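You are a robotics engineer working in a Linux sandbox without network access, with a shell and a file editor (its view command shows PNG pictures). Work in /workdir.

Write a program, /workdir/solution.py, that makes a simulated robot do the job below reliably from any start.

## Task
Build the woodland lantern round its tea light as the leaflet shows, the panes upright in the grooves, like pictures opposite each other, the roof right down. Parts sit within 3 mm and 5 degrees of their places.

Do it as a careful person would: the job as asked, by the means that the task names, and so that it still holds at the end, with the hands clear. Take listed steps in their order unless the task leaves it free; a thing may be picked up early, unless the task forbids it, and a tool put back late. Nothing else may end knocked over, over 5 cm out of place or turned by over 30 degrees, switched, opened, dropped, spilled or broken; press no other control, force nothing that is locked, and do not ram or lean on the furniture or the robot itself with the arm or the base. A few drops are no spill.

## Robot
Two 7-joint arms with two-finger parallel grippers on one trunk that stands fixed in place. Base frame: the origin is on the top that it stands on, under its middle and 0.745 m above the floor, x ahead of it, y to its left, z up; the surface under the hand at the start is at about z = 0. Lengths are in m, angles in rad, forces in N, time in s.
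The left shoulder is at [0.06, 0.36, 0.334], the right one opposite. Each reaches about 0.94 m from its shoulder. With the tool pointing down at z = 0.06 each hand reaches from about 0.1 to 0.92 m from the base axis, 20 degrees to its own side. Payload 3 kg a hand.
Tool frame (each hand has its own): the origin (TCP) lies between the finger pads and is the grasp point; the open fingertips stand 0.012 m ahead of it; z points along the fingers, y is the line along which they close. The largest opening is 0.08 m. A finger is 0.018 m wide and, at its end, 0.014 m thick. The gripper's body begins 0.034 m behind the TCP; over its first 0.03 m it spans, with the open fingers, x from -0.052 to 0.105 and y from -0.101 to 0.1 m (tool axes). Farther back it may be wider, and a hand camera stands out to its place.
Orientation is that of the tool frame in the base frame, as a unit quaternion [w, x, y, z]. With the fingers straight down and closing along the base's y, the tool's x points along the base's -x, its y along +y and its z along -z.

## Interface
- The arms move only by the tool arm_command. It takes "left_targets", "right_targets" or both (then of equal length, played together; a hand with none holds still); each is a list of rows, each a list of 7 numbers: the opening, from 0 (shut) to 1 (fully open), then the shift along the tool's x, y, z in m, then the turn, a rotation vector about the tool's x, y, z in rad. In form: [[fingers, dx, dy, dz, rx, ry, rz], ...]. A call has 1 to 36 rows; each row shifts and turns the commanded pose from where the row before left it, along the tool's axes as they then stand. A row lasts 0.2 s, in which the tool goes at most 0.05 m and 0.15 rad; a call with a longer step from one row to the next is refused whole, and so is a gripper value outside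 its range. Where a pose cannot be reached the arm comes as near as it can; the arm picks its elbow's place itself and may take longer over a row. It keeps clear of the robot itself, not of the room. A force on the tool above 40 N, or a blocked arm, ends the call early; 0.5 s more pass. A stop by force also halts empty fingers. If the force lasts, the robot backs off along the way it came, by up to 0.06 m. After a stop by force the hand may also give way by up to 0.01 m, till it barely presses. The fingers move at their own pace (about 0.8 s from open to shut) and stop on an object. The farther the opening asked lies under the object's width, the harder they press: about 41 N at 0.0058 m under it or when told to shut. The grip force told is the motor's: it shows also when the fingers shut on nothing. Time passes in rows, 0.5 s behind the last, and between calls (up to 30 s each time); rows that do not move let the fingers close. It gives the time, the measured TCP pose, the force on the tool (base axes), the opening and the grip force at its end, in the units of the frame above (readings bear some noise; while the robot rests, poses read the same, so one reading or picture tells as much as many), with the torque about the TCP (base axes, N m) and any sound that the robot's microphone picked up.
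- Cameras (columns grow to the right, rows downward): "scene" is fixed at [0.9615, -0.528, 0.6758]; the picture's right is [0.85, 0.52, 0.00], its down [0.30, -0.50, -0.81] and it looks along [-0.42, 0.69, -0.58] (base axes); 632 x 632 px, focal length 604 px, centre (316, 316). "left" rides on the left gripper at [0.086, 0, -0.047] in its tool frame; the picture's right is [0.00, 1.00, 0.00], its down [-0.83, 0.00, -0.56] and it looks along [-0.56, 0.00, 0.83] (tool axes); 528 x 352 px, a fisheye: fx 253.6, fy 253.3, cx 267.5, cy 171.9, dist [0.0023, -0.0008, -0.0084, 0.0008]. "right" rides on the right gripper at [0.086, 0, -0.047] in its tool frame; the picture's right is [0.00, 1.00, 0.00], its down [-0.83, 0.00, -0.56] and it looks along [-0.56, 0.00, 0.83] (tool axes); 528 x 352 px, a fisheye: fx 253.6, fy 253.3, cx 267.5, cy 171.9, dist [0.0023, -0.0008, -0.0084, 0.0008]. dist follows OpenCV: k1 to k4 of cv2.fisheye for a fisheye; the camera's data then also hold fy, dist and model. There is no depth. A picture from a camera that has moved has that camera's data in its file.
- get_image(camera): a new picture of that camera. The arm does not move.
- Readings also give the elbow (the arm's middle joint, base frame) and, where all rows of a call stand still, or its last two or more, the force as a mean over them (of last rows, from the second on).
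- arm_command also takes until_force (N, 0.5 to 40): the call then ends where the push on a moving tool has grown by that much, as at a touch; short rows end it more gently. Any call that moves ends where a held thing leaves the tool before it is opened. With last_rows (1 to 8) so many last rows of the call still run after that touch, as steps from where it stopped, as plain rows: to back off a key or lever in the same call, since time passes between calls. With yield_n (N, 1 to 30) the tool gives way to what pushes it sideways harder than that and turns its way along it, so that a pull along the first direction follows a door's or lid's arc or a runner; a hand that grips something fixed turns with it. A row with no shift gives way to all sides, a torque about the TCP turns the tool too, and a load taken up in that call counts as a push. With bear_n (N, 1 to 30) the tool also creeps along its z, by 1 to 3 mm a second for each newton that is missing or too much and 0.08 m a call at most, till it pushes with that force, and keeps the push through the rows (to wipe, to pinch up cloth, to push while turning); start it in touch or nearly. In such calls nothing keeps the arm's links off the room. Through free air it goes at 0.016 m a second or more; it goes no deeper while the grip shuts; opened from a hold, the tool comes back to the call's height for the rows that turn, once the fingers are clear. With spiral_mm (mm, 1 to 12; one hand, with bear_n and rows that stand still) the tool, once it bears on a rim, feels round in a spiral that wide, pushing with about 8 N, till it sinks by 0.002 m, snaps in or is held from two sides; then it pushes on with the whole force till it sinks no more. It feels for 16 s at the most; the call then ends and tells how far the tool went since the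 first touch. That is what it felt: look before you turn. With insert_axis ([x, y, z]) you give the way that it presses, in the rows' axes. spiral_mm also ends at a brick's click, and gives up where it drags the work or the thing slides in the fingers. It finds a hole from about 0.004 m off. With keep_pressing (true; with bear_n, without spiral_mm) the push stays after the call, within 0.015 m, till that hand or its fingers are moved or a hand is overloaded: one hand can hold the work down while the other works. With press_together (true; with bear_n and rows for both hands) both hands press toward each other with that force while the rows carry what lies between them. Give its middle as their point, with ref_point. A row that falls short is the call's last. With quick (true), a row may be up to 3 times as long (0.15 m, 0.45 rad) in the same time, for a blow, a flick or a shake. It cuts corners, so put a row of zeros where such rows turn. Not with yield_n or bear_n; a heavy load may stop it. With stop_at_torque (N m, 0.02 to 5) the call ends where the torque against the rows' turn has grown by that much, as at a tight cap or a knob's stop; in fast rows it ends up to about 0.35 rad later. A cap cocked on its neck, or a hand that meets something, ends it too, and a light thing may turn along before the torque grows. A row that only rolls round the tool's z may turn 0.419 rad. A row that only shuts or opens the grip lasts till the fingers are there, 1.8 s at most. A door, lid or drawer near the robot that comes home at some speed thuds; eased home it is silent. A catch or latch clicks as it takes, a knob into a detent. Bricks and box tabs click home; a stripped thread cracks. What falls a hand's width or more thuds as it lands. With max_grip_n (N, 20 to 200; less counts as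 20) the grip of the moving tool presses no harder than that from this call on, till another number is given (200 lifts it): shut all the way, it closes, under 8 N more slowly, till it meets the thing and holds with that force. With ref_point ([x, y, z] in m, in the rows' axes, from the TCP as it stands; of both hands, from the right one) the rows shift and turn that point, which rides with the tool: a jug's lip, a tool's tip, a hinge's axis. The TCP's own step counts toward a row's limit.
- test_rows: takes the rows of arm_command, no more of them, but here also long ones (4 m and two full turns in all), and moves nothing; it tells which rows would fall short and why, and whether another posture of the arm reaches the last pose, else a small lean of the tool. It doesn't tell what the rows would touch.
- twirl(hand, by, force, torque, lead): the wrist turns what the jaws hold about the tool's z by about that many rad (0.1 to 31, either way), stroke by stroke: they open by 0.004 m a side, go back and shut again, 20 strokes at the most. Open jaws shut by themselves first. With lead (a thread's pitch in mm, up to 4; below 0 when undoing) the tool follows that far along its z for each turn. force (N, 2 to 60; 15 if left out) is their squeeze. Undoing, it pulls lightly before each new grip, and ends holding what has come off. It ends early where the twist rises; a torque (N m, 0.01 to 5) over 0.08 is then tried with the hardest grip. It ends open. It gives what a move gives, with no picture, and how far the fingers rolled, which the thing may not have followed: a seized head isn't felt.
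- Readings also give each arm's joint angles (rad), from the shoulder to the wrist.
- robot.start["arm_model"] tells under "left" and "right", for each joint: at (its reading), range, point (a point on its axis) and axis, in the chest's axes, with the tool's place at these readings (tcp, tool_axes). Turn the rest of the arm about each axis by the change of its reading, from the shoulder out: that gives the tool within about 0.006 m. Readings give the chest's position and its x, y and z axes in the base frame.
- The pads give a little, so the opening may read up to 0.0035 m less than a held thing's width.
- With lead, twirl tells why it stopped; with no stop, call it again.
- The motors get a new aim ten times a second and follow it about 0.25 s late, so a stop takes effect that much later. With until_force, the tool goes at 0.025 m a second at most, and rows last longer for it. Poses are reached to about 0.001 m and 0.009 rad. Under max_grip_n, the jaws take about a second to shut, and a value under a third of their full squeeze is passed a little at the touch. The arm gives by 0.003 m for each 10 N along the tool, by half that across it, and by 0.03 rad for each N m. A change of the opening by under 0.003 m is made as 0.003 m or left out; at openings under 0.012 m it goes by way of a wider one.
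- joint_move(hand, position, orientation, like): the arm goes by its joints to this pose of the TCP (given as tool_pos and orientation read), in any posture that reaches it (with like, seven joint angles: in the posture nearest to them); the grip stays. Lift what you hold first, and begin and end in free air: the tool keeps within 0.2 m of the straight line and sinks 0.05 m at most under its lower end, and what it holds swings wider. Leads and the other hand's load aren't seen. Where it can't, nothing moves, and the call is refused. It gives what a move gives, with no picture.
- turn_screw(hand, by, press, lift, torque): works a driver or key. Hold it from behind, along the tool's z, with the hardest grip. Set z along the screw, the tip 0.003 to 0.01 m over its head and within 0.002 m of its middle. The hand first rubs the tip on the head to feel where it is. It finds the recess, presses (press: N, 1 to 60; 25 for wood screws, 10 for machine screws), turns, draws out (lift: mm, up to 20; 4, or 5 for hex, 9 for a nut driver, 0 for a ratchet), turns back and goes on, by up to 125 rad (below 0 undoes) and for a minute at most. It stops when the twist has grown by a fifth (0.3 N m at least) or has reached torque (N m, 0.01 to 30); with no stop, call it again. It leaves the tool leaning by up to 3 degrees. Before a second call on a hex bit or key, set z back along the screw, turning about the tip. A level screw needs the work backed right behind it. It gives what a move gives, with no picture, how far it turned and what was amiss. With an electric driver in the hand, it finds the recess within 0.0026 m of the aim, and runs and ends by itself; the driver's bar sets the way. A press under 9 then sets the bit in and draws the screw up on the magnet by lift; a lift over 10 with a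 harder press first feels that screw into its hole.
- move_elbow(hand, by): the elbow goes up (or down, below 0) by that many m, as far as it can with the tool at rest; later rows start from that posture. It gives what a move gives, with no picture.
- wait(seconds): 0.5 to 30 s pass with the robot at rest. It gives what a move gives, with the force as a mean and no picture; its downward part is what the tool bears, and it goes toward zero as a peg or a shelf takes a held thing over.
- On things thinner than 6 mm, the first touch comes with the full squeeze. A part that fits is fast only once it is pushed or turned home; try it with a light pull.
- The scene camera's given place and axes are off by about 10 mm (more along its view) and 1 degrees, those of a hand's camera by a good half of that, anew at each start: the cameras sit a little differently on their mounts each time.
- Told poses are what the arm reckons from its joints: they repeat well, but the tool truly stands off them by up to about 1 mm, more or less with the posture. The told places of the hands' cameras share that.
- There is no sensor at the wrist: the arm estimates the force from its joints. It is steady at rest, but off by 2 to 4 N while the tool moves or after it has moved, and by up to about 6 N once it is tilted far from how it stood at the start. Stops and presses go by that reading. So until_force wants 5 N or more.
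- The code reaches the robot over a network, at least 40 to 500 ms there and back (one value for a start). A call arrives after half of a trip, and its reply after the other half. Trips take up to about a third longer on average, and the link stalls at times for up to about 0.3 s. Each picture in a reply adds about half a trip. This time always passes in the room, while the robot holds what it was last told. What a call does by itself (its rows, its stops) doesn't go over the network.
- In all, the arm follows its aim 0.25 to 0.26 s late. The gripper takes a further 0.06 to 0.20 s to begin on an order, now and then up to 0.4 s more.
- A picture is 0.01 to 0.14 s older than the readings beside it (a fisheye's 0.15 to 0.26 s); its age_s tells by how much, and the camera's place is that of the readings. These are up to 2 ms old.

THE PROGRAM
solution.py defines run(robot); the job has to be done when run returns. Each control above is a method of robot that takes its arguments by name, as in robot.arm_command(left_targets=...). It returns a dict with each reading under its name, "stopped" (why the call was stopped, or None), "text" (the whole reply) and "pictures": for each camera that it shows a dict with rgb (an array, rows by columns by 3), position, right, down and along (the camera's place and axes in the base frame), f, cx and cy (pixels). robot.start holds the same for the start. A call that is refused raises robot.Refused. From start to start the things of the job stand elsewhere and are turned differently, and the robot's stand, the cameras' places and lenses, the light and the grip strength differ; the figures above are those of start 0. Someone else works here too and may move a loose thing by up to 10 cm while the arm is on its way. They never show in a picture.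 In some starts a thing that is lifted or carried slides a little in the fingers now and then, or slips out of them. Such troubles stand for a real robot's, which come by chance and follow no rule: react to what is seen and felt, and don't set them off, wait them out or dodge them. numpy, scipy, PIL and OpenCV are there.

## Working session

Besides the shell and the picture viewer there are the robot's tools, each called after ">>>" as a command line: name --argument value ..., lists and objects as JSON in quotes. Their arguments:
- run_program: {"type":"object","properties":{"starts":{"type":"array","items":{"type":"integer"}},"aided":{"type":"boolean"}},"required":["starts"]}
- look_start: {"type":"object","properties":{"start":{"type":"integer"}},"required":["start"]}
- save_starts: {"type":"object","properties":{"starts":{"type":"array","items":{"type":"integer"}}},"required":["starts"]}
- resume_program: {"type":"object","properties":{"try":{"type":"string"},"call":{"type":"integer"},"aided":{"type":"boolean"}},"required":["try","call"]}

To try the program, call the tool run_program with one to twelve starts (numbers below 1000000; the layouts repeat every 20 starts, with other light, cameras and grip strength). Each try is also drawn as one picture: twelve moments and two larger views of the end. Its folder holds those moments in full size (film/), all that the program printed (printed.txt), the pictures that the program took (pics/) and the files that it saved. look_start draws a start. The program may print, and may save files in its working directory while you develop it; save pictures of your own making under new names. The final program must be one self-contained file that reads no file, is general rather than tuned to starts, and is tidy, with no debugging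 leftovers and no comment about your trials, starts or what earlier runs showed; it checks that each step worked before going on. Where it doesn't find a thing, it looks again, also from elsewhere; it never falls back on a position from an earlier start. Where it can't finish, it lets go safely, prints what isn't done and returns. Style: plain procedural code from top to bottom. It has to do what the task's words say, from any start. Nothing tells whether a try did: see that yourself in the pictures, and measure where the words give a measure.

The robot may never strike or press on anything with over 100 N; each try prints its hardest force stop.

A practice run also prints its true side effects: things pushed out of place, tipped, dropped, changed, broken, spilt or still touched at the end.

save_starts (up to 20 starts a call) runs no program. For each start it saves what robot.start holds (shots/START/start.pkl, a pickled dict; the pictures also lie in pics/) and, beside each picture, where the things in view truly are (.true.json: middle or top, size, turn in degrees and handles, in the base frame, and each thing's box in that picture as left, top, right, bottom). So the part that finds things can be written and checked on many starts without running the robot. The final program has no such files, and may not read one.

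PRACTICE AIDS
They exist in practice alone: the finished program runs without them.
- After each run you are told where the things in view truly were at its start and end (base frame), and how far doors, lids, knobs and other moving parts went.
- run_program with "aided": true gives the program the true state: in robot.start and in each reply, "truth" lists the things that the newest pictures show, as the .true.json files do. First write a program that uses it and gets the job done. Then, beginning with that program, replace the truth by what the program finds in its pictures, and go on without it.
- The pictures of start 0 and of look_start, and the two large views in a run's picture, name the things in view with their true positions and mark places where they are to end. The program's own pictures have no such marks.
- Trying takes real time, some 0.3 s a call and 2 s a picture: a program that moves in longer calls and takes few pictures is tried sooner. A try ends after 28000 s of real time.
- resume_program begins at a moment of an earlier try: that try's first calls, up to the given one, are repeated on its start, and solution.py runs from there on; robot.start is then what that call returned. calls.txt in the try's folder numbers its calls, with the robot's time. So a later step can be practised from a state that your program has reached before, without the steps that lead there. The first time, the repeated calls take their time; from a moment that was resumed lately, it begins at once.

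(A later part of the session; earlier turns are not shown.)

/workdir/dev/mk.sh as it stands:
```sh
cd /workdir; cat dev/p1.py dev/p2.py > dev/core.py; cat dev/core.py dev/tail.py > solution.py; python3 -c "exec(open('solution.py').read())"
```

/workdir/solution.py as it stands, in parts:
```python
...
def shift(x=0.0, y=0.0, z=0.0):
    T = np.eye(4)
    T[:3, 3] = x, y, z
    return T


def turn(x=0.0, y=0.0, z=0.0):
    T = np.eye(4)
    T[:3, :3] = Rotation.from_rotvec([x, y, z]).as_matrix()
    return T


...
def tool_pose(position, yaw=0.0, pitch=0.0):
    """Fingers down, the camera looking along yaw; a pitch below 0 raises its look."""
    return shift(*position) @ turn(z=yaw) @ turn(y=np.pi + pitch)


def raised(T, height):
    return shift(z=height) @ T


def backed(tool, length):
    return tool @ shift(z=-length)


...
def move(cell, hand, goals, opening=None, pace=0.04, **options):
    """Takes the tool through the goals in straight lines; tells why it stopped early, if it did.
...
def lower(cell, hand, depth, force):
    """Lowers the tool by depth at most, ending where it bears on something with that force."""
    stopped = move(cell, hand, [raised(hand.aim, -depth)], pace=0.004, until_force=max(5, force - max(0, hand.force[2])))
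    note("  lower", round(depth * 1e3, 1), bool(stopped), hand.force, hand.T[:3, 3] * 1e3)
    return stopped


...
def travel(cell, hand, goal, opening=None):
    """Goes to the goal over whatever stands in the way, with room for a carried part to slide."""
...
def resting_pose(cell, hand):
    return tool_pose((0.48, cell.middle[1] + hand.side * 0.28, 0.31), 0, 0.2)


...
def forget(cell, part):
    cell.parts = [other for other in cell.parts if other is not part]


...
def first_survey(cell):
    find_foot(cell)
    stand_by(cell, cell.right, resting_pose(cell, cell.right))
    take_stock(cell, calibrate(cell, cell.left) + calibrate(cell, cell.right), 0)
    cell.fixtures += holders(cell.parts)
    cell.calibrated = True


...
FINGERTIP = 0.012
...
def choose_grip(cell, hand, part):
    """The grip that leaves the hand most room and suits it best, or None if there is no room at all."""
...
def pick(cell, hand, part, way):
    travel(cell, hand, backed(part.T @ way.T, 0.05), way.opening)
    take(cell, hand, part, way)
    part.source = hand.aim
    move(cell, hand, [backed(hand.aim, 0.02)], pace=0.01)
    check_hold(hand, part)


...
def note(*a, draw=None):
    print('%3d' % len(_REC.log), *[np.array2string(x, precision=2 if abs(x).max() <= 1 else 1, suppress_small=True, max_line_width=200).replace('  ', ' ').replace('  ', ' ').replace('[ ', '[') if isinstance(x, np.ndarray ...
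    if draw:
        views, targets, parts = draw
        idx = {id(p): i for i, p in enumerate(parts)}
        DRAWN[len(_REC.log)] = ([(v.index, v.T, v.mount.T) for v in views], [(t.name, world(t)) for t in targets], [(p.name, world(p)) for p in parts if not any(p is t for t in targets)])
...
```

View /workdir/pics/a.png

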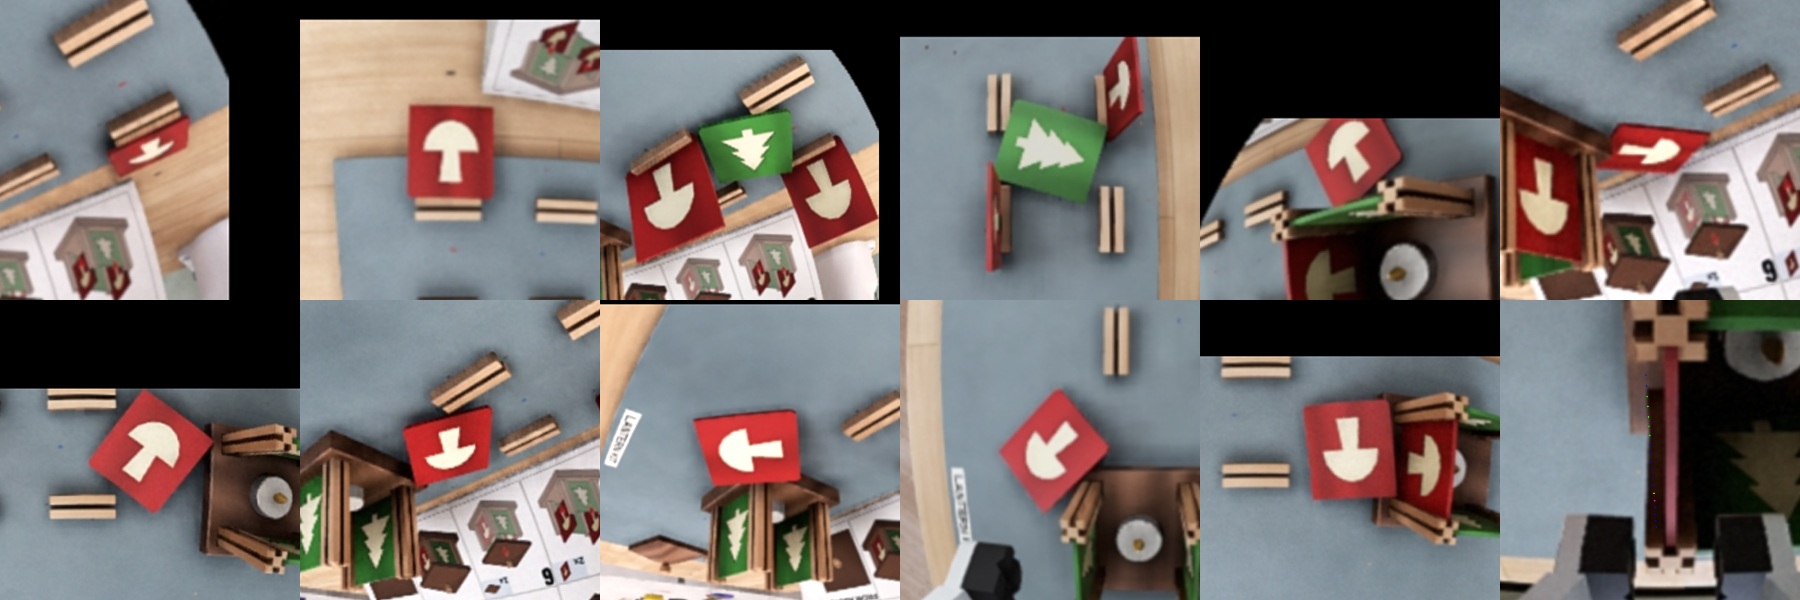

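```bash
cd /workdir && cat > dev/exp4.py <<'EOF'

def build(cell):
    first_survey(cell); hand = cell.right; F = cell.foot.T[:3, 3]
    part = max((p for p in cell.parts if p.name.endswith('pane')), key=lambda p: p.T[0, 3] + p.T[1, 3])
    name = part.name
    pick(cell, hand, part, choose_grip(cell, hand, part))
    travel(cell, hand, tool_pose(F + (0.11, -0.15, 0.075), 0, 0) @ turn(z=1.57) @ turn(x=0.25)); move(cell, hand, [hand.aim] * 3, 0.03)
    move(cell, hand, [raised(hand.aim, 0.1)]); forget(cell, part)
    def truth():
        tr = cell.robot.get_image(camera='scene')['truth']
        t = [t for t in tr if t['name'] == name and t['tilt'] > 45]; b = [t for t in tr if 'board' in t['name']]
        return (np.array(t[0]['centre']), t[0]['yaw'], b[0]['centre']) if t else (None, 0, 0)
    travel(cell, hand, resting_pose(cell, hand), 0)
    c, yaw, b = truth(); note('start', c, yaw, b)
    for pitch, opening, force, pace, wait in [(0,0,6,.008,0),(0,0,6,.008,4),(0.25,0,6,.008,4),(-0.4,0,6,.008,4),(0,0,4,.008,4),(0.25,0,4,.008,4),(0,0,6,.003,4),(0.25,0,6,.003,4),(0,0.03,6,.008,4),(0,0,6,.016,4),(0,0,0,.008,0),(0.25,0,0,.008,0)]:
        way = np.array([0, -0.07 if c[1] > F[1] - 0.2 else 0.07, 0]); way[0] = np.clip(F[0] + 0.13 - c[0], -.03, .03)
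        tool = backed(tool_pose(c + (0, 0, 0.0015), np.pi * 0, pitch), FINGERTIP)
        travel(cell, hand, raised(tool, 0.03), opening); move(cell, hand, [raised(tool, 0.012)]); lower(cell, hand, 0.025, 6)
        if force: move(cell, hand, [hand.aim] * wait + [shift(*way) @ hand.aim], pace=pace, bear_n=force)
        else: move(cell, hand, [raised(hand.aim, -0.0015), shift(*way) @ raised(hand.aim, -0.0015)], pace=pace)
        f = hand.force; hand.aim = hand.T
        move(cell, hand, [raised(hand.aim, 0.05)]); travel(cell, hand, shift(-0.05, 0, 0) @ resting_pose(cell, hand))
        c2, yaw, b = truth(); note('RES', pitch, opening, force, pace, wait, 'way', way * 1e3, 'got', (c2 - c) * 1e3, yaw, f, b); c = c2
EOF
sh dev/mk.sh; cat dev/exp4.py >> solution.py
```

```text
(no output)
```

>>> run_program --starts '[76,77]' --aided true

```text
start 76: the program ran to its end; ended at 160 s after 71 calls; force stops 2, the hardest at 40 N; side effects: none; picture: runs/021_start76/film.png
truly, at the start (base frame, m): electric tea light middle [0.696, 0.148, 0.028], turned 54.0 degrees; grooved post middle [0.46, 0.146, 0.059], turned 90.0 degrees; grooved post middle [0.46, 0.192, 0.059], turned 90.0 degrees; grooved post middle [0.46, 0.238, 0.059], turned 90.0 degrees; grooved post middle [0.46, 0.284, 0.059], turned 90.0 degrees; fir pane middle [0.465, -0.165, 0.05], turned 90.0 degrees; toadstool pane middle [0.465, -0.27, 0.05], turned 90.0 degrees; toadstool pane middle [0.56, -0.165, 0.05], turned 90.0 degrees; fir pane middle [0.56, -0.27, 0.05], turned 90.0 degrees; lantern roof middle [0.62, 0.272, 0.036], turned -59.0 degrees; lantern leaflet middle [0.289, 0.05, 0.133], turned 93.0 degrees; lantern foot middle [0.54, 0.0, 0.019], turned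 90.0 degrees; lantern kit board middle [0.575, 0.0, 0.012], turned 90.0 degrees
truly, at the end (base frame, m): electric tea light middle [0.696, 0.148, 0.028], turned 54.0 degrees; grooved post middle [0.46, 0.146, 0.059], turned 90.0 degrees; grooved post middle [0.46, 0.192, 0.059], turned 90.0 degrees; grooved post middle [0.46, 0.238, 0.059], turned 90.0 degrees; grooved post middle [0.46, 0.284, 0.059], turned 90.0 degrees; fir pane middle [0.465, -0.165, 0.05], turned 90.0 degrees; toadstool pane middle [0.465, -0.27, 0.05], turned 90.0 degrees; toadstool pane middle [0.671, -0.231, 0.011], turned -91.0 degrees; fir pane middle [0.564, -0.27, 0.05], turned 90.0 degrees; lantern roof middle [0.62, 0.272, 0.036], turned -59.0 degrees; lantern leaflet middle [0.289, 0.05, 0.133], turned 93.0 degrees; lantern foot middle [0.54, 0.0, 0.019], turned 90.0 degrees; lantern kit board middle [0.575, 0.0, 0.012], turned 90.0 degrees
-2.8] [-3.5 0.8 5.2]
Stopped: stopped in row 15 (right hand): the force on the tool passed its limit at 40 N (the readings are from after the stop); the commanded pose is now the measured one. Not built in: tea light, post, post, post, post, fir pane, fir pane, toadstool pane, toadstool pane, roof.
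 calls 72 cpu 29

start 77: the program ran to its end; ended at 294 s after 128 calls; force stops 0; side effects: none; picture: runs/021_start77/film.png
truly, at the start (base frame, m): electric tea light middle [0.611, 0.171, 0.028], turned -55.0 degrees; grooved post middle [0.36, 0.246, 0.059], turned 90.0 degrees; grooved post middle [0.36, 0.292, 0.059], turned 90.0 degrees; grooved post middle [0.36, 0.338, 0.059], turned 90.0 degrees; grooved post middle [0.36, 0.384, 0.059], turned 90.0 degrees; fir pane middle [0.365, -0.065, 0.05], turned 90.0 degrees; toadstool pane middle [0.365, -0.17, 0.05], turned 90.0 degrees; toadstool pane middle [0.46, -0.065, 0.05], turned 90.0 degrees; fir pane middle [0.46, -0.17, 0.05], turned 90.0 degrees; lantern roof middle [0.493, 0.3, 0.036], turned -81.0 degrees; lantern foot middle [0.44, 0.1, 0.019], turned 90.0 degrees; lantern kit board middle [0.475, 0.1, 0.012], turned 90.0 degrees; lantern leaflet middle [0.192, 0.033, 0.133], turned 89.0 degrees
truly, at the end (base frame, m): electric tea light middle [0.612, 0.168, 0.028], turned -55.0 degrees; grooved post middle [0.361, 0.243, 0.059], turned 90.0 degrees; grooved post middle [0.361, 0.289, 0.059], turned 90.0 degrees; grooved post middle [0.361, 0.335, 0.059], turned 90.0 degrees; grooved post middle [0.361, 0.381, 0.059], turned 90.0 degrees; fir pane middle [0.365, -0.068, 0.05], turned 90.0 degrees; toadstool pane middle [0.365, -0.173, 0.05], turned 90.0 degrees; toadstool pane middle [0.571, -0.124, 0.011], turned -87.0 degrees; fir pane middle [0.457, -0.184, 0.05], turned 90.0 degrees; lantern roof middle [0.494, 0.297, 0.036], turned -81.0 degrees; lantern leaflet middle [0.192, 0.033, 0.133], turned 89.0 degrees; lantern foot middle [0.441, 0.097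, 0.019], turned 90.0 degrees; lantern kit board middle [0.476, 0.097, 0.012], turned 90.0 degrees
129 RES 0.25 0 0 0.008 0 way [-0. -70. 0.] got [1. -66. 0.] -87.0 [1.9 2.4 4.9] [0.476, 0.097, 0.012]
129 done
 calls 129 cpu 28
```

```bash
cd /workdir && grep -h -E "RES|start|Error" runs/021_start7*/log.txt | cut -c1-160
```

```text
 44 start [0.68 -0.15 0.01] -90.0 [0.575, 0.0, 0.012]
 51 RES 0 0 6 0.008 0 way [-13.3 -70. 0. ] got [-10. -59. 0.] -89.0 [1. 3.8 7.7] [0.575, 0.0, 0.012]
 58 RES 0 0 6 0.008 4 way [-3.3 70. 0. ] got [-1. 40. 0.] -90.0 [0. -0.4 0.3] [0.575, 0.0, 0.012]
 65 RES 0.25 0 6 0.008 4 way [-2.3 -70. 0. ] got [-1. -62. 0.] -91.0 [0.2 5.2 6.9] [0.575, 0.0, 0.012]
 45 start [0.58 -0.05 0.01] -89.0 [0.475, 0.1, 0.012]
 52 RES 0 0 6 0.008 0 way [-8. -70. 0.] got [-9. 97. 0.] -83.0 [0.4 3.7 3.4] [0.476, 0.097, 0.012]
 59 RES 0 0 6 0.008 4 way [1. -70. 0.] got [2. -67. 0.] -83.0 [-0.6 4.1 7.7] [0.476, 0.097, 0.012]
 66 RES 0.25 0 6 0.008 4 way [-1. -70. 0.] got [1. -46. 0.] -83.0 [1.9 2.4 5.6] [0.476, 0.097, 0.012]
 73 RES -0.4 0 6 0.008 4 way [-2. -70. 0.] got [-1. -57. 0.] -84.0 [0.8 1.6 6.1] [0.476, 0.097, 0.012]
 80 RES 0 0 4 0.008 4 way [-1. 70. 0.] got [1. 55. 0.] -84.0 [-1.3 -2.8 7.5] [0.476, 0.097, 0.012]
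 87 RES 0.25 0 4 0.008 4 way [-2. -70. 0.] got [-1. -45. 0.] -86.0 [1.3 1.8 1.6] [0.476, 0.097, 0.012]
 94 RES 0 0 6 0.003 4 way [-1. 70. 0.] got [1. 65. 0.] -86.0 [0.1 -2.3 5.1] [0.476, 0.097, 0.012]
101 RES 0.25 0 6 0.003 4 way [-2. -70. 0.] got [-2. -67. 0.] -85.0 [0.5 0.2 4.5] [0.476, 0.097, 0.012]
108 RES 0 0.03 6 0.008 4 way [-0. 70. 0.] got [2. 51. 0.] -86.0 [1.1 -3.8 6.7] [0.476, 0.097, 0.012]
115 RES 0 0 6 0.016 4 way [-2. -70. 0.] got [0. -62. 0.] -84.0 [0.6 0.9 6.2] [0.476, 0.097, 0.012]
122 RES 0 0 0 0.008 0 way [-2. 70. 0.] got [-2. 67. 0.] -87.0 [0. -3.2 5.3] [0.476, 0.097, 0.012]
129 RES 0.25 0 0 0.008 0 way [-0. -70. 0.] got [1. -66. 0.] -87.0 [1.9 2.4 4.9] [0.476, 0.097, 0.012]
```

```bash
cd /workdir && ls dev && wc -l dev/p1.py dev/p2.py dev/tail.py && cat dev/mk.sh && cat dev/p1.py
```

```text
base.py
core.py
dv.py
endv.py
ev.py
exp1.py
exp2.py
exp3.py
exp4.py
fallen.pkl
fp.py
fq.py
fs.py
m0.pkl
mk.sh
mont.py
moved.py
ov.py
p1.py
p1_v1.py
p2.py
p2_v1.py
posts.pkl
show.py
st.py
t1.py
t2.py
t3.py
t4.py
t5.py
t6.py
t7.py
t8.py
t9.py
tail.py
tl.py
tr.py
vis0.py
z.py
  532 dev/p1.py
  766 dev/p2.py
   35 dev/tail.py
 1333 total
cd /workdir; cat dev/p1.py dev/p2.py > dev/core.py; cat dev/core.py dev/tail.py > solution.py; python3 -c "exec(open('solution.py').read())"
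"""Builds the woodland lantern: tea light, four posts, four panes, roof.

Every part has a small solid model.  Its edges are fitted to the pictures of the
hand cameras, which are first calibrated on the lantern's foot.  One hand sets a
part in while the other hand watches from the side.

Poses are 4 x 4 matrices in the base frame.  A part's origin is the middle of
its underside, with z up; a pane's x runs along its width.
"""
from contextlib import suppress
from types import SimpleNamespace as Record

import cv2
import numpy as np
from numpy.linalg import inv, norm
from scipy.ndimage import maximum_filter1d
from scipy.spatial import ConvexHull
from scipy.spatial.transform import Rotation

BOARD = 0.009           # height of the kit board
QUARTER = np.pi / 2
LIGHT, BROWN, TAN, RED, GREEN, WHITE, YELLOW = range(7)
RANDOM = np.random.default_rng(0)


# ---------------------------------------------------------------- poses

def shift(x=0.0, y=0.0, z=0.0):
    T = np.eye(4)
    T[:3, 3] = x, y, z
    return T


def turn(x=0.0, y=0.0, z=0.0):
    T = np.eye(4)
    T[:3, :3] = Rotation.from_rotvec([x, y, z]).as_matrix()
    return T


def step(six):
    return shift(*six[:3]) @ turn(*six[3:])


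def many_poses(rotations, places):
    poses = np.tile(np.eye(4), (len(places), 1, 1))
    poses[:, :3, :3], poses[:, :3, 3] = rotations.as_matrix(), places
    return poses


def offset(A, B):
    """The shift and rotation vector that lead from pose A to pose B, in A's axes."""
    D = inv(A) @ B
    return np.r_[D[:3, 3], Rotation.from_matrix(D[:3, :3]).as_rotvec()]


def apply(T, points):
    return np.asarray(points) @ T[:3, :3].T + T[:3, 3]


def unit(v):
    return v / (norm(v, axis=-1, keepdims=True) + 1e-12)


def heading(T):
    return np.arctan2(T[1, 0], T[0, 0])


def level(T):
    return shift(*T[:2, 3], BOARD) @ turn(z=heading(T))


def spread(x, y, z, about_x, about_y, about_z):
    """Six spreads given in mm and mrad."""
    return np.array([x, y, z, about_x, about_y, about_z]) / 1000


def world(frame):
    """A frame's pose T is told in the frame that it is on, if any."""
    return frame.T if frame.on is None else world(frame.on) @ frame.T


SIDES = [turn(z=k * QUARTER) for k in range(4)]
MOUNT = shift(0.086, 0, -0.047) @ turn(-0.467, -0.467, 1.520)    # a hand camera in its tool frame, as designed
ARM_SPREAD = spread(0.6, 0.6, 0.6, 2, 2, 2)                      # how far a tool stands off its told pose
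STANDING = spread(2, 2, 0.4, 3, 3, 50)                           # how far a part is off the pose it was found in
FALLEN = spread(2.5, 2.5, 2.5, 40, 40, 40)
HELD = spread(2, 0.5, 3, 4, 40, 3)                               # the pads hold a part flat, but it may slide and swivel


# ---------------------------------------------------------------- models of the parts

def rings(levels, sides=4):
    """Corners of an upright solid, from its half width at several heights."""
    angles = (np.arange(sides) + 0.5) * 2 * np.pi / sides
    wide = 1 / np.cos(np.pi / sides)
    return [(r * wide * np.cos(a), r * wide * np.sin(a), z) for r, z in levels for a in angles]


def box(xs, ys, zs):
    return [(x, y, z) for x in xs for y in ys for z in zs]


def planes(corners):
    return np.unique(ConvexHull(corners).equations.round(7), axis=0)


def outline(corners, colour):
    """Edges of a convex solid: each shows where its first face is seen and its second is not."""
    corners = np.array(corners)
    hull = ConvexHull(corners)
    edges = []
    for face, triangle, neighbours in zip(hull.equations, hull.simplices, hull.neighbors):
        for k, other in enumerate(hull.equations[neighbours]):
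            a, b = corners[np.delete(triangle, k)]
            if np.cross(face[:3], other[:3]) @ (b - a) < 0:
                a, b = b, a
            if face[:3] @ other[:3] < 0.9999 and norm(b - a) > 0.0025:
                edges.append((a, b, face, other, colour))
    return edges


def marks(line, normal, colour, places=(np.eye(4),)):
    """Edges along a line on a face, with the colour on its left."""
    edges = []
    for T in places:
        points, n = apply(T, line), T[:3, :3] @ normal
        edges += [(a, b, np.r_[n, -n @ a], np.zeros(4), colour) for a, b in zip(points, points[1:])]
    return edges


def shape(pieces, edges, spacing, colour, core, yaws):
    """A model: convex pieces, samples on its edges, its main colour, a few points in it, and turns to search."""
    samples = []
    for a, b, *looks in edges:
        count = max(1, round(norm(b - a) / spacing))
        samples += [(a + (b - a) * (k + 0.5) / count, unit(b - a), *looks) for k in range(count)]
    order = np.argsort(np.arange(len(samples)) * 0.618034 % 1)
    points, tangents, front, back, colours = (np.array(column)[order] for column in zip(*samples))
    corners = np.concatenate(pieces)
    return Record(pieces=pieces, solids=[planes(piece) for piece in pieces], corners=corners,
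                  middle=corners.max(axis=0) * (0, 0, 0.5), points=points, tangents=tangents, front=front, back=back,
                  colours=colours, spacing=spacing, colour=colour, core=core, yaws=yaws)


def foot_shape():
    block = rings([(0.058, 0), (0.058, 0.0185), (0.0565, 0.020)])
    socket = rings([(0.0086, 0.0195)])[::-1]
    sockets = marks(socket + socket[:1], (0, 0, 1), LIGHT, [T @ shift(0.04, 0.04) for T in SIDES])
    return shape([block], outline(block, BROWN) + sockets, 0.004,
                 BROWN, rings([(0.028, 0.02)], 8), np.arange(18) * QUARTER / 18)


def tea_light_shape():
    body = rings([(0.0165, 0), (0.0185, 0.0025), (0.0185, 0.019)], 24)
    flame = rings([(0.0025, 0.019), (0.0045, 0.024), (0.0038, 0.029), (0.0008, 0.038)], 6)
    rim = rings([(0.0185, 0.019)], 24)
    edges = outline(body, WHITE) + marks(rim + rim[:1], (0, 0, 1), WHITE) + 3 * outline(flame, YELLOW)
    return shape([body, flame], edges, 0.003, WHITE, rings([(0.012, 0.019)], 8), [0])


def post_shape():
    bar = rings([(0.008, 0), (0.008, 0.0975), (0.0075, 0.1)])
    grooves = (marks([(0.008, 0.0018, 0.097), (0.008, 0.0018, 0)], (1, 0, 0), LIGHT, SIDES)
               + marks([(0.008, -0.0018, 0), (0.008, -0.0018, 0.097)], (1, 0, 0), LIGHT, SIDES))
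    notch = [(0.0075, -0.0027, 0.1), (0.0037, -0.0027, 0.1), (0.0037, 0.0027, 0.1), (0.0075, 0.0027, 0.1)]
    edges = outline(bar, TAN) + grooves + marks(notch, (0, 0, 1), LIGHT, SIDES)
    return shape([bar], edges, 0.003,
                 TAN, box((-0.005, 0.005), (-0.005, 0.005), (0.05, 0.085)), np.arange(6) * QUARTER / 6)


def pane_shape(colour, half_picture):
    plate = box((-0.036, 0.036), (-0.0015, 0.0015), (0.002, 0.082)) + box((-0.0347, 0.0347), (-0.0015, 0.0015), (0,))
    right = np.array([(x, 1.5, z) for x, z in half_picture]) / 1000
    picture = np.concatenate([right[::-1], right[1:] * (-1, 1, 1), right[-1:]])
    return shape([plate], outline(plate, colour) + marks(picture, (0, 1, 0), colour, SIDES[::2]), 0.003,
                 colour, [(0, 0, 0.080), (0, 0, 0.076)], np.arange(36) * np.pi / 36)


def roof_shape():
    cap = rings([(0.058, 0), (0.058, 0.012), (0.008, 0.036)])
    knob = rings([(0.009, 0.042), (0.0105, 0.044), (0.0105, 0.052), (0.009, 0.054)], 12)
    return shape([cap, knob], outline(cap, BROWN) + outline(knob, LIGHT), 0.004,
                 BROWN, rings([(0.04, 0.02)], 8), np.arange(18) * QUARTER / 18)


FIR = [(0, 70), (12, 52), (7, 52), (17.5, 37), (10, 37), (22.5, 19.7), (4.4, 19.7), (4.4, 11.5)]    # half pictures, mm
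TOADSTOOL = [(0, 67), (8.8, 65), (16, 59.2), (21, 51.2), (23, 40.2), (6.3, 40.2), (9, 13.5)]
SHAPES = {"foot": foot_shape(), "tea light": tea_light_shape(), "post": post_shape(), "roof": roof_shape(),
          "fir pane": pane_shape(GREEN, FIR), "toadstool pane": pane_shape(RED, TOADSTOOL)}


def gripper_pieces(opening):
    """The hand's body and fingers in the tool frame."""
    pieces = [box((-0.032, 0.032), (-0.101, 0.101), (-0.1, -0.034))]
    for side in (-1, 1):
        inner = side * opening / 2
        pieces.append(box((-0.009, 0.009), (inner, inner + side * 0.014), (-0.008, 0.012)))
        pieces.append(box((-0.011, 0.011), (inner + side * 0.004, inner + side * 0.028), (-0.034, -0.008)))
    return pieces


CAMERA_AND_WRIST = [box((-0.052, 0.105), (-0.03, 0.03), (-0.1, -0.034)), rings([(0.055, -0.15), (0.055, -0.1)], 8),
                    rings([(0.14, -0.25), (0.14, -0.17), (0.09, -0.14)], 8)]


def middle(part):
    return apply(world(part), SHAPES[part.name].middle)


def upside_down(T, name):
    return T @ shift(*2 * SHAPES[name].middle) @ turn(x=np.pi)


def placed(T, name):
    return [apply(T, piece) for piece in SHAPES[name].pieces]


def bulk(pieces):
    """Convex pieces as solids and as points along their edges, for measuring gaps."""
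    edges = [(a, b) for piece in pieces for a, b, *_ in outline(piece, LIGHT) if tuple(a) < tuple(b)]
    return Record(solids=[planes(piece) for piece in pieces],
                  points=np.concatenate([np.linspace(a, b, 2 + int(norm(b - a) / 0.012)) for a, b in edges]))


def distance(points, solids):
    """How far each point lies from the nearest solid; below 0 inside it."""
    return np.min([(points @ solid[:, :3].T + solid[:, 3]).max(axis=-1) for solid in solids], axis=0)


def gap(moving, T, standing):
    """The least distance between a bulk at the pose T and a standing one; below 0 if they overlap."""
    return min(distance(apply(T, moving.points), standing.solids).min(),
               distance(apply(inv(T), standing.points), moving.solids).min())


# ---------------------------------------------------------------- pictures

def ramp(value, low, high):
    return np.clip((value - low) / (high - low), 0, 1)


def colour_maps(image):
    """How much each pixel looks like each colour of the kit."""
    r, g, b = np.log(image + 8).transpose(2, 0, 1)
    warm, sunny = r - g, g - b
    wood = ramp(warm, 0.0, 0.15) * ramp(warm, 0.95, 0.7)
    return np.array([ramp(r, 3.2, 5.6) * 2,
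                     wood * ramp(warm - 0.7 * sunny, 0.04, 0.16),
                     wood * ramp(sunny - 0.5 * warm, 0.0, 0.1) * ramp(g, 5.3, 5.05),
                     ramp(warm, 0.55, 1.0),
                     ramp(warm, -0.2, -0.5) * ramp(sunny, 0.05, 0.3),
                     ramp(np.minimum(r, b), 5.2, 5.4),
                     ramp(sunny - warm, 0.12, 0.35) * ramp(warm, -0.05, 0.1)], np.float32)


def groove_map(image):
    """Where a thin dark line in pale wood is near: what tells a lying post from the table."""
    patch = np.ones((5, 5), np.uint8)
    line, (r, g, b) = (np.log(each + 8).transpose(2, 0, 1) for each in (image, cv2.morphologyEx(image, cv2.MORPH_CLOSE, patch)))
    pale = ramp(r - g, 0.1, 0.2) * ramp(r - g, 0.7, 0.55) * ramp(g - b - 0.5 * (r - g), 0, 0.1)
    dark = ramp(g - line[1], 0.15, 0.35) * ramp(line[0] - line[1], 0, 0.1) * ramp(line[0] - line[1], 0.8, 0.6)
    return cv2.dilate(pale * dark, patch)


def make_view(picture, tool, mount, gain, hands):
    image = cv2.GaussianBlur(picture["rgb"].astype(np.float32) * np.float32(gain), (0, 0), 0.6)
    maps = colour_maps(image)
    rows, columns = image.shape[:2]
    return Record(T=tool, told=tool, on=None, mount=mount, image=image, maps=maps, hands=hands,
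                  focal=np.array([picture["f"], picture["fy"]]), dist=picture["dist"],
                  centre=np.array([picture["cx"], picture["cy"]]), size=np.array([columns, rows]))


def camera(view):
    return view.T @ view.mount.T


def pixels(view, points):
    """Where points given in the camera's frame show in its fisheye picture."""
    radius = np.hypot(points[..., 0], points[..., 1]) + 1e-12
    angle = np.arctan2(radius, points[..., 2])
    bent = angle * np.polyval([*view.dist[::-1], 1], np.minimum(angle, 1.3) ** 2)
    return points[..., :2] * (bent / radius)[..., None] * view.focal + view.centre


def in_picture(view, uv):
    return ((uv > 3) & (uv < view.size - 4)).all(axis=-1) & (norm(uv - view.centre, axis=-1) < 260)


def nearest_pixels(view, uv):
    """Rows and columns, for reading a map."""
    u, v = np.moveaxis(np.clip(np.rint(uv), 0, view.size - 1).astype(int), -1, 0)
    return v, u


def showing(model, eyes, count=None):
    """Which edge samples are on the outline or on a face well seen, from eyes in the model's frame."""
    front, back = model.front[:count], model.back[:count]
    least = np.outer(norm(eyes - model.middle, axis=1), np.where(back.any(axis=1), 0, 0.25))
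    eyes = np.c_[eyes, np.ones(len(eyes))]
    return (eyes @ front.T > least) & (eyes @ back.T <= 0)


def hidden(points, eye, solid, margin):
    """Which points lie in or behind a convex solid, grown by margin."""
    start = solid[:, :3] @ eye + solid[:, 3] - margin
    slope = (points - eye) @ solid[:, :3].T
    slope[slope == 0] = 1e-12
    crossing = -start / slope
    enter = np.where(slope < 0, crossing, 0).max(axis=1)
    leave = np.where(slope > 0, crossing, 1).min(axis=1)
    return np.maximum(enter, 0) < np.minimum(leave, 1)


def visible_edges(view, part, parts):
    """The part's edge samples that the view should show: points, tangents and colours."""
    model, T, lens = SHAPES[part.name], world(part), camera(view)
    keep = showing(model, apply(inv(T), [lens[:3, 3]]))[0]
    points, tangents = apply(T, model.points), model.tangents @ T[:3, :3].T
    uv, next_uv = (pixels(view, apply(inv(lens), p)) for p in (points, points + tangents * model.spacing))
    keep &= in_picture(view, uv) & (norm(next_uv - uv, axis=1) > np.linspace(0.3, 3, len(uv)))
    blockers = [(world(other), SHAPES[other.name].solids, 0.0015) for other in parts if other is not part]
    for place, solids, margin in blockers + [(T, model.solids, -0.0008)] + view.hands:
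        back = inv(place)
        for solid in solids:
            keep[keep] = ~hidden(apply(back, points[keep]), apply(back, lens[:3, 3]), solid, margin)
    return points[keep], tangents[keep], model.colours[keep]


def nearest_edges(view, uv, normals, colours, reach):
    """Along each normal, how far off the best edge of that colour lies, and how clear it is."""
    steps = np.arange(-reach - 2, reach + 2.1, 0.5)
    line = uv[:, None] + normals[:, None] * steps[:, None]
    across = normals[:, None, ::-1] * (-1, 1)
    profile = sum(cv2.remap(view.image, np.float32(line + k * across), None, cv2.INTER_CUBIC,
                            borderMode=cv2.BORDER_REPLICATE) for k in (-1, 0, 1)) / 3
    likeness = colour_maps(np.maximum(profile, 0))[colours, np.arange(len(uv))]
    contrast = np.clip(likeness[:, :-8] - likeness[:, 8:], 0, 1)
    shaded = colours == WHITE       # white takes any shade, so any step counts
    contrast[shaded] = ramp(norm(profile[:, :-8] - profile[:, 8:], axis=2), 10, 80)[shaded]
    slope = norm(profile[:, 2:] - profile[:, :-2], axis=2)
    before, here, after = slope[:, 2:-4], slope[:, 3:-3], slope[:, 4:-2]
    clear = np.where((here >= before) & (here > after), contrast * here / (here + 10), 0)
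    best = np.arange(len(uv)), (clear * np.exp(-0.5 * (steps[4:-4] / reach) ** 2)).argmax(axis=1)
    bend = np.minimum(before - 2 * here + after, -1e-6)[best]
    return steps[4:-4][best[1]] + 0.25 * np.clip((before - after)[best] / bend, -1, 1), clear[best]


def edge_misses(view, part, parts, reach):
    """For the part's visible edge samples: place, miss in pixels, its gradient, and clearness."""
    points, tangents, colours = visible_edges(view, part, parts)
    if not len(points):
        return points, np.zeros(0), points, np.zeros(0)
    back = inv(camera(view))
    uv = pixels(view, apply(back, points))
    motion = np.stack([pixels(view, apply(back, points + d)) - uv for d in np.eye(3) * 1e-6], axis=2) / 1e-6
    normals = unit(np.einsum("nij,nj->ni", motion, tangents))[:, ::-1] * (-1, 1)
    misses, clear = nearest_edges(view, uv, normals, colours, reach)
    return points, misses, np.einsum("ni,nij->nj", normals, motion), clear


def matches(views, part, parts):
    """For each visible edge sample of the part, whether it shows where it is expected."""
    _, misses, _, clear = map(np.concatenate, zip(*[edge_misses(v, part, parts, 2) for v in views]))
    return (abs(misses) < 1.2) & (clear > 0.1)


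def support(views, part, parts):
    matched = matches(views, part, parts)
    return matched.sum() / max(len(matched), 15)


def fit(views, targets, parts, free, reaches=(4, 3, 2, 1.5)):
    """Moves frames till the targets' edges lie on those in the pictures.

    free lists (frame, expected pose, six spreads about it); parts may hide the targets.
    """
    stiffness = np.concatenate([1 / np.maximum(spread, 1e-6) ** 2 for _, _, spread in free])
    for reach in reaches:
        rows = []
        for view in views:
            for part in targets:
                points, misses, gradient, clear = edge_misses(view, part, parts, reach)
                slopes = np.zeros((len(points), len(free), 6))
                for k, (frame, _, _) in enumerate(free):
                    sign = (frame is part or frame is part.on) - (frame is view or frame is view.mount)
                    if sign:
                        T = camera(view) if frame is view.mount else world(frame)
                        lever = np.cross(points - T[:3, 3], gradient)
                        slopes[:, k] = sign * np.c_[gradient @ T[:3, :3], lever @ T[:3, :3]]
                rows.append((slopes.reshape(-1, stiffness.size), misses, ramp(clear, 0.05, 0.4)))
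        slopes, misses, trust = map(np.concatenate, zip(*rows))
        astray = np.concatenate([offset(expected, frame.T) for frame, expected, _ in free])
        change = np.zeros(stiffness.size)
        for scale in np.geomspace(reach, max(0.5, reach / 5), 6):
            weighted = slopes.T * trust / (1 + ((misses - slopes @ change) / scale) ** 2) ** 2
            change = np.linalg.solve(weighted @ slopes + np.diag(stiffness), weighted @ misses - stiffness * astray)
        for (frame, _, _), six in zip(free, change.reshape(-1, 6)):
            frame.T = frame.T @ step(six)


# ---------------------------------------------------------------- searching

def scores(views, model, poses, samples, span=0.002):
    """For many poses at once, the mean contrast in the part's colours across its edges."""
    total, count = np.zeros(len(poses)), np.zeros(len(poses))
    for view in views:
        for first in range(0, len(poses), 3000):
            local = inv(camera(view)) @ poses[first:first + 3000]
            R, p = local[:, :3, :3], local[:, :3, 3]
            m, n = np.nonzero(showing(model, -np.einsum("mji,mj->mi", R, p), samples))
            points = np.einsum("kij,kj->ki", R[m], model.points[n]) + p[m]
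            out = np.cross(unit(points), np.einsum("kij,kj->ki", R[m], model.tangents[n]))
            inner, outer = (pixels(view, points + unit(out) * side) for side in (-span, span))
            weight = in_picture(view, inner) * norm(out, axis=1) / norm(points, axis=1)
            contrast = np.subtract(*(view.maps[(model.colours[n], *nearest_pixels(view, uv))] for uv in (inner, outer)))
            total += np.bincount(first + m, np.clip(contrast, -0.3, 0.7) * weight, len(poses))
            count += np.bincount(first + m, weight, len(poses))
    return total / np.maximum(count, 0.4 * count.max() + 1)


def best_poses(views, model, poses):
    """The likeliest of many poses, best first: quick ratings thin them out for a full one."""
    for keep, share in ((5000, 0.1), (1000, 0.3), (1000, 1)):
        if len(poses) > keep or share == 1:
            poses = poses[np.argsort(-scores(views, model, poses, int(share * len(model.points))))[:keep]]
    return poses


def nearest_views(views, point):
    """The four views that show a point best."""
    def remoteness(view):
        local = apply(inv(camera(view)), point)
        return norm(local) + (not in_picture(view, pixels(view, local)))
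    return sorted(views, key=remoteness)[:4]


def candidate(views, name, T, parts, loose):
    """Fits a part that may be at the pose T, and rates it."""
    part = Record(name=name, T=T, on=None, loose=loose)
    close = nearest_views(views, middle(part))
    fit(close, [part], parts, [(part, T, 2 * loose)])
    part.share = support(close, part, parts)
    return part


def search_standing(views, name, parts, count=1, near=None):
    """Looks over the board, or near a point, for upright parts of this name other than the known parts."""
    model = SHAPES[name]
    places = np.mgrid[0.28:0.82:0.003, -0.56:0.6:0.003, BOARD:1].reshape(3, -1).T
    if near is not None:
        places = places[norm(places[:, :2] - near[:2], axis=1) < 0.045]
    for other in parts:
        inside = apply(inv(world(other)), places)[:, :2]
        room = SHAPES[other.name].corners[:, :2].max(axis=0) + model.corners[:, 1].max() * 0.8
        places = places[(abs(inside) > room).any(axis=1)]
    total, seen = np.zeros((2, len(places)))
    for view in views:
        uv = pixels(view, apply(inv(camera(view)), places[:, None] + model.core))
        total += (view.maps[model.colour][nearest_pixels(view, uv)] * in_picture(view, uv)).sum(axis=1)
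        seen += in_picture(view, uv).sum(axis=1)
    places = places[total > 0.35 * np.maximum(seen, len(model.core) * len(views) / 2)]
    poses = np.tile([turn(z=yaw) for yaw in model.yaws], (len(places), 1, 1))
    poses[:, :3, 3] = np.repeat(places, len(model.yaws), axis=0)
    poses = best_poses(views, model, poses) if len(poses) else poses
    found = []
    for _ in range(2 * count + 2):
        if not len(poses):
            break
        part = candidate(views, name, poses[0], parts + found, STANDING)
        poses = poses[norm(poses[:, :3, 3] - poses[0, :3, 3], axis=1) > 0.012]
        if part.share > 0.35 and all(norm(part.T[:3, 3] - other.T[:3, 3]) > 0.015 for other in found):
            found.append(part)
    return sorted(found, key=lambda part: -part.share)[:count]


def masked_view(view, name, parts):
    """The view with only one map left: what looks like such a part and is none of the known ones."""
    colour, maps = SHAPES[name].colour, np.zeros_like(view.maps)
    maps[colour] = groove_map(view.image) if name == "post" else view.maps[colour]
    for part in parts:
        if SHAPES[part.name].colour == colour:
            uv = pixels(view, apply(inv(camera(view)) @ world(part), SHAPES[part.name].points))
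            hull = cv2.convexHull(np.int32(uv))
            cv2.fillConvexPoly(maps[colour], hull, 0)
            cv2.polylines(maps[colour], [hull], True, 0, 4)
    return Record(**{**vars(view), "maps": maps})


def guesses(views, model, taken, count=12000):
    """Poses of a part's middle at the free spots where its colour shows most: on a face, and any way round."""
    spots = np.mgrid[0.24:0.86:0.006, -0.56:0.6:0.006, BOARD:0.15:0.008].reshape(3, -1).T
    spots = spots[distance(spots, taken) > 0]
    total, seen = np.zeros((2, len(spots)))
    for view in views:
        uv = pixels(view, apply(inv(camera(view)), spots))
        total += view.maps[model.colour][nearest_pixels(view, uv)] * in_picture(view, uv)
        seen += in_picture(view, uv)
    places = RANDOM.choice(spots[np.argsort(-total / (seen + 1.5))[:1200]], count) + RANDOM.normal(0, 0.004, (count, 3))
    faces = Rotation.create_group("O")[RANDOM.integers(24, size=count)]
    flat = many_poses(Rotation.from_euler("z", RANDOM.uniform(0, 2 * np.pi, (count, 1))) * faces, places)
    flat[::2, 2, 3] = BOARD - (flat[::2, 2, :3] @ (model.corners - model.middle).T).min(axis=1)
    return np.r_[flat, many_poses(Rotation.from_quat(RANDOM.normal(size=(count, 4))), places)]


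def search_fallen(views, name, parts, fixtures):
    """Looks for a part that may lie any way round: many guesses are each improved step by step."""
    model, masked = SHAPES[name], [masked_view(view, name, parts) for view in views]
    centred, kernel = shift(*-model.middle), 0.6 * (model.points[:20] - model.middle)
    pieces = fixtures + [piece for part in parts for piece in placed(world(part), part.name)]
    taken = [planes(piece) + (0, 0, 0, 0.002) for piece in pieces] + [np.array([[0, 0, 1, 0]])]

    def rate(poses, span):
        inner = kernel @ poses[:, :3, :3].transpose(0, 2, 1) + poses[:, None, :3, 3]
        return scores(masked, model, poses @ centred, 100, span) - (distance(inner, taken).min(axis=1) < 0)

    def likeliest(poses):
        found = [candidate(views, name, T, parts, FALLEN) for T in poses]
        return max(found, key=lambda part: (matches(views, part, parts) - 0.3).sum())

    poses, coarse = guesses(masked, model, taken), np.clip(model.corners[:, 0].max() / 6, 0.004, 0.006)
    for count, size, span in ((400, 1, coarse), (150, 0.5, 0.8 * coarse), (60, 0.25, 0.5 * coarse)):
        poses = poses[np.argsort(-rate(poses, span))]
        cells = np.round(np.c_[poses[:, :3, 3] / 0.008, abs(poses[:, :3, 2]) / 0.5])
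        poses = poses[np.sort(np.unique(cells, axis=0, return_index=True)[1])[:count]]
        for _ in range(5):
            noise = RANDOM.normal(0, size, (10 * len(poses), 6)) * (RANDOM.random((10 * len(poses), 6)) < 0.5)
            noise[:len(poses)] = 0
            tries = np.tile(poses, (10, 1, 1)) @ many_poses(Rotation.from_rotvec(0.2 * noise[:, 3:]), 0.01 * noise[:, :3])
            poses = tries[rate(tries, span).reshape(10, -1).argmax(axis=0) * len(poses) + np.arange(len(poses))]
    best = likeliest(poses @ centred).T
    return likeliest([T @ shift(z=z) for T in (best, upside_down(best, name)) for z in np.linspace(-0.04, 0.04, 21)])
```

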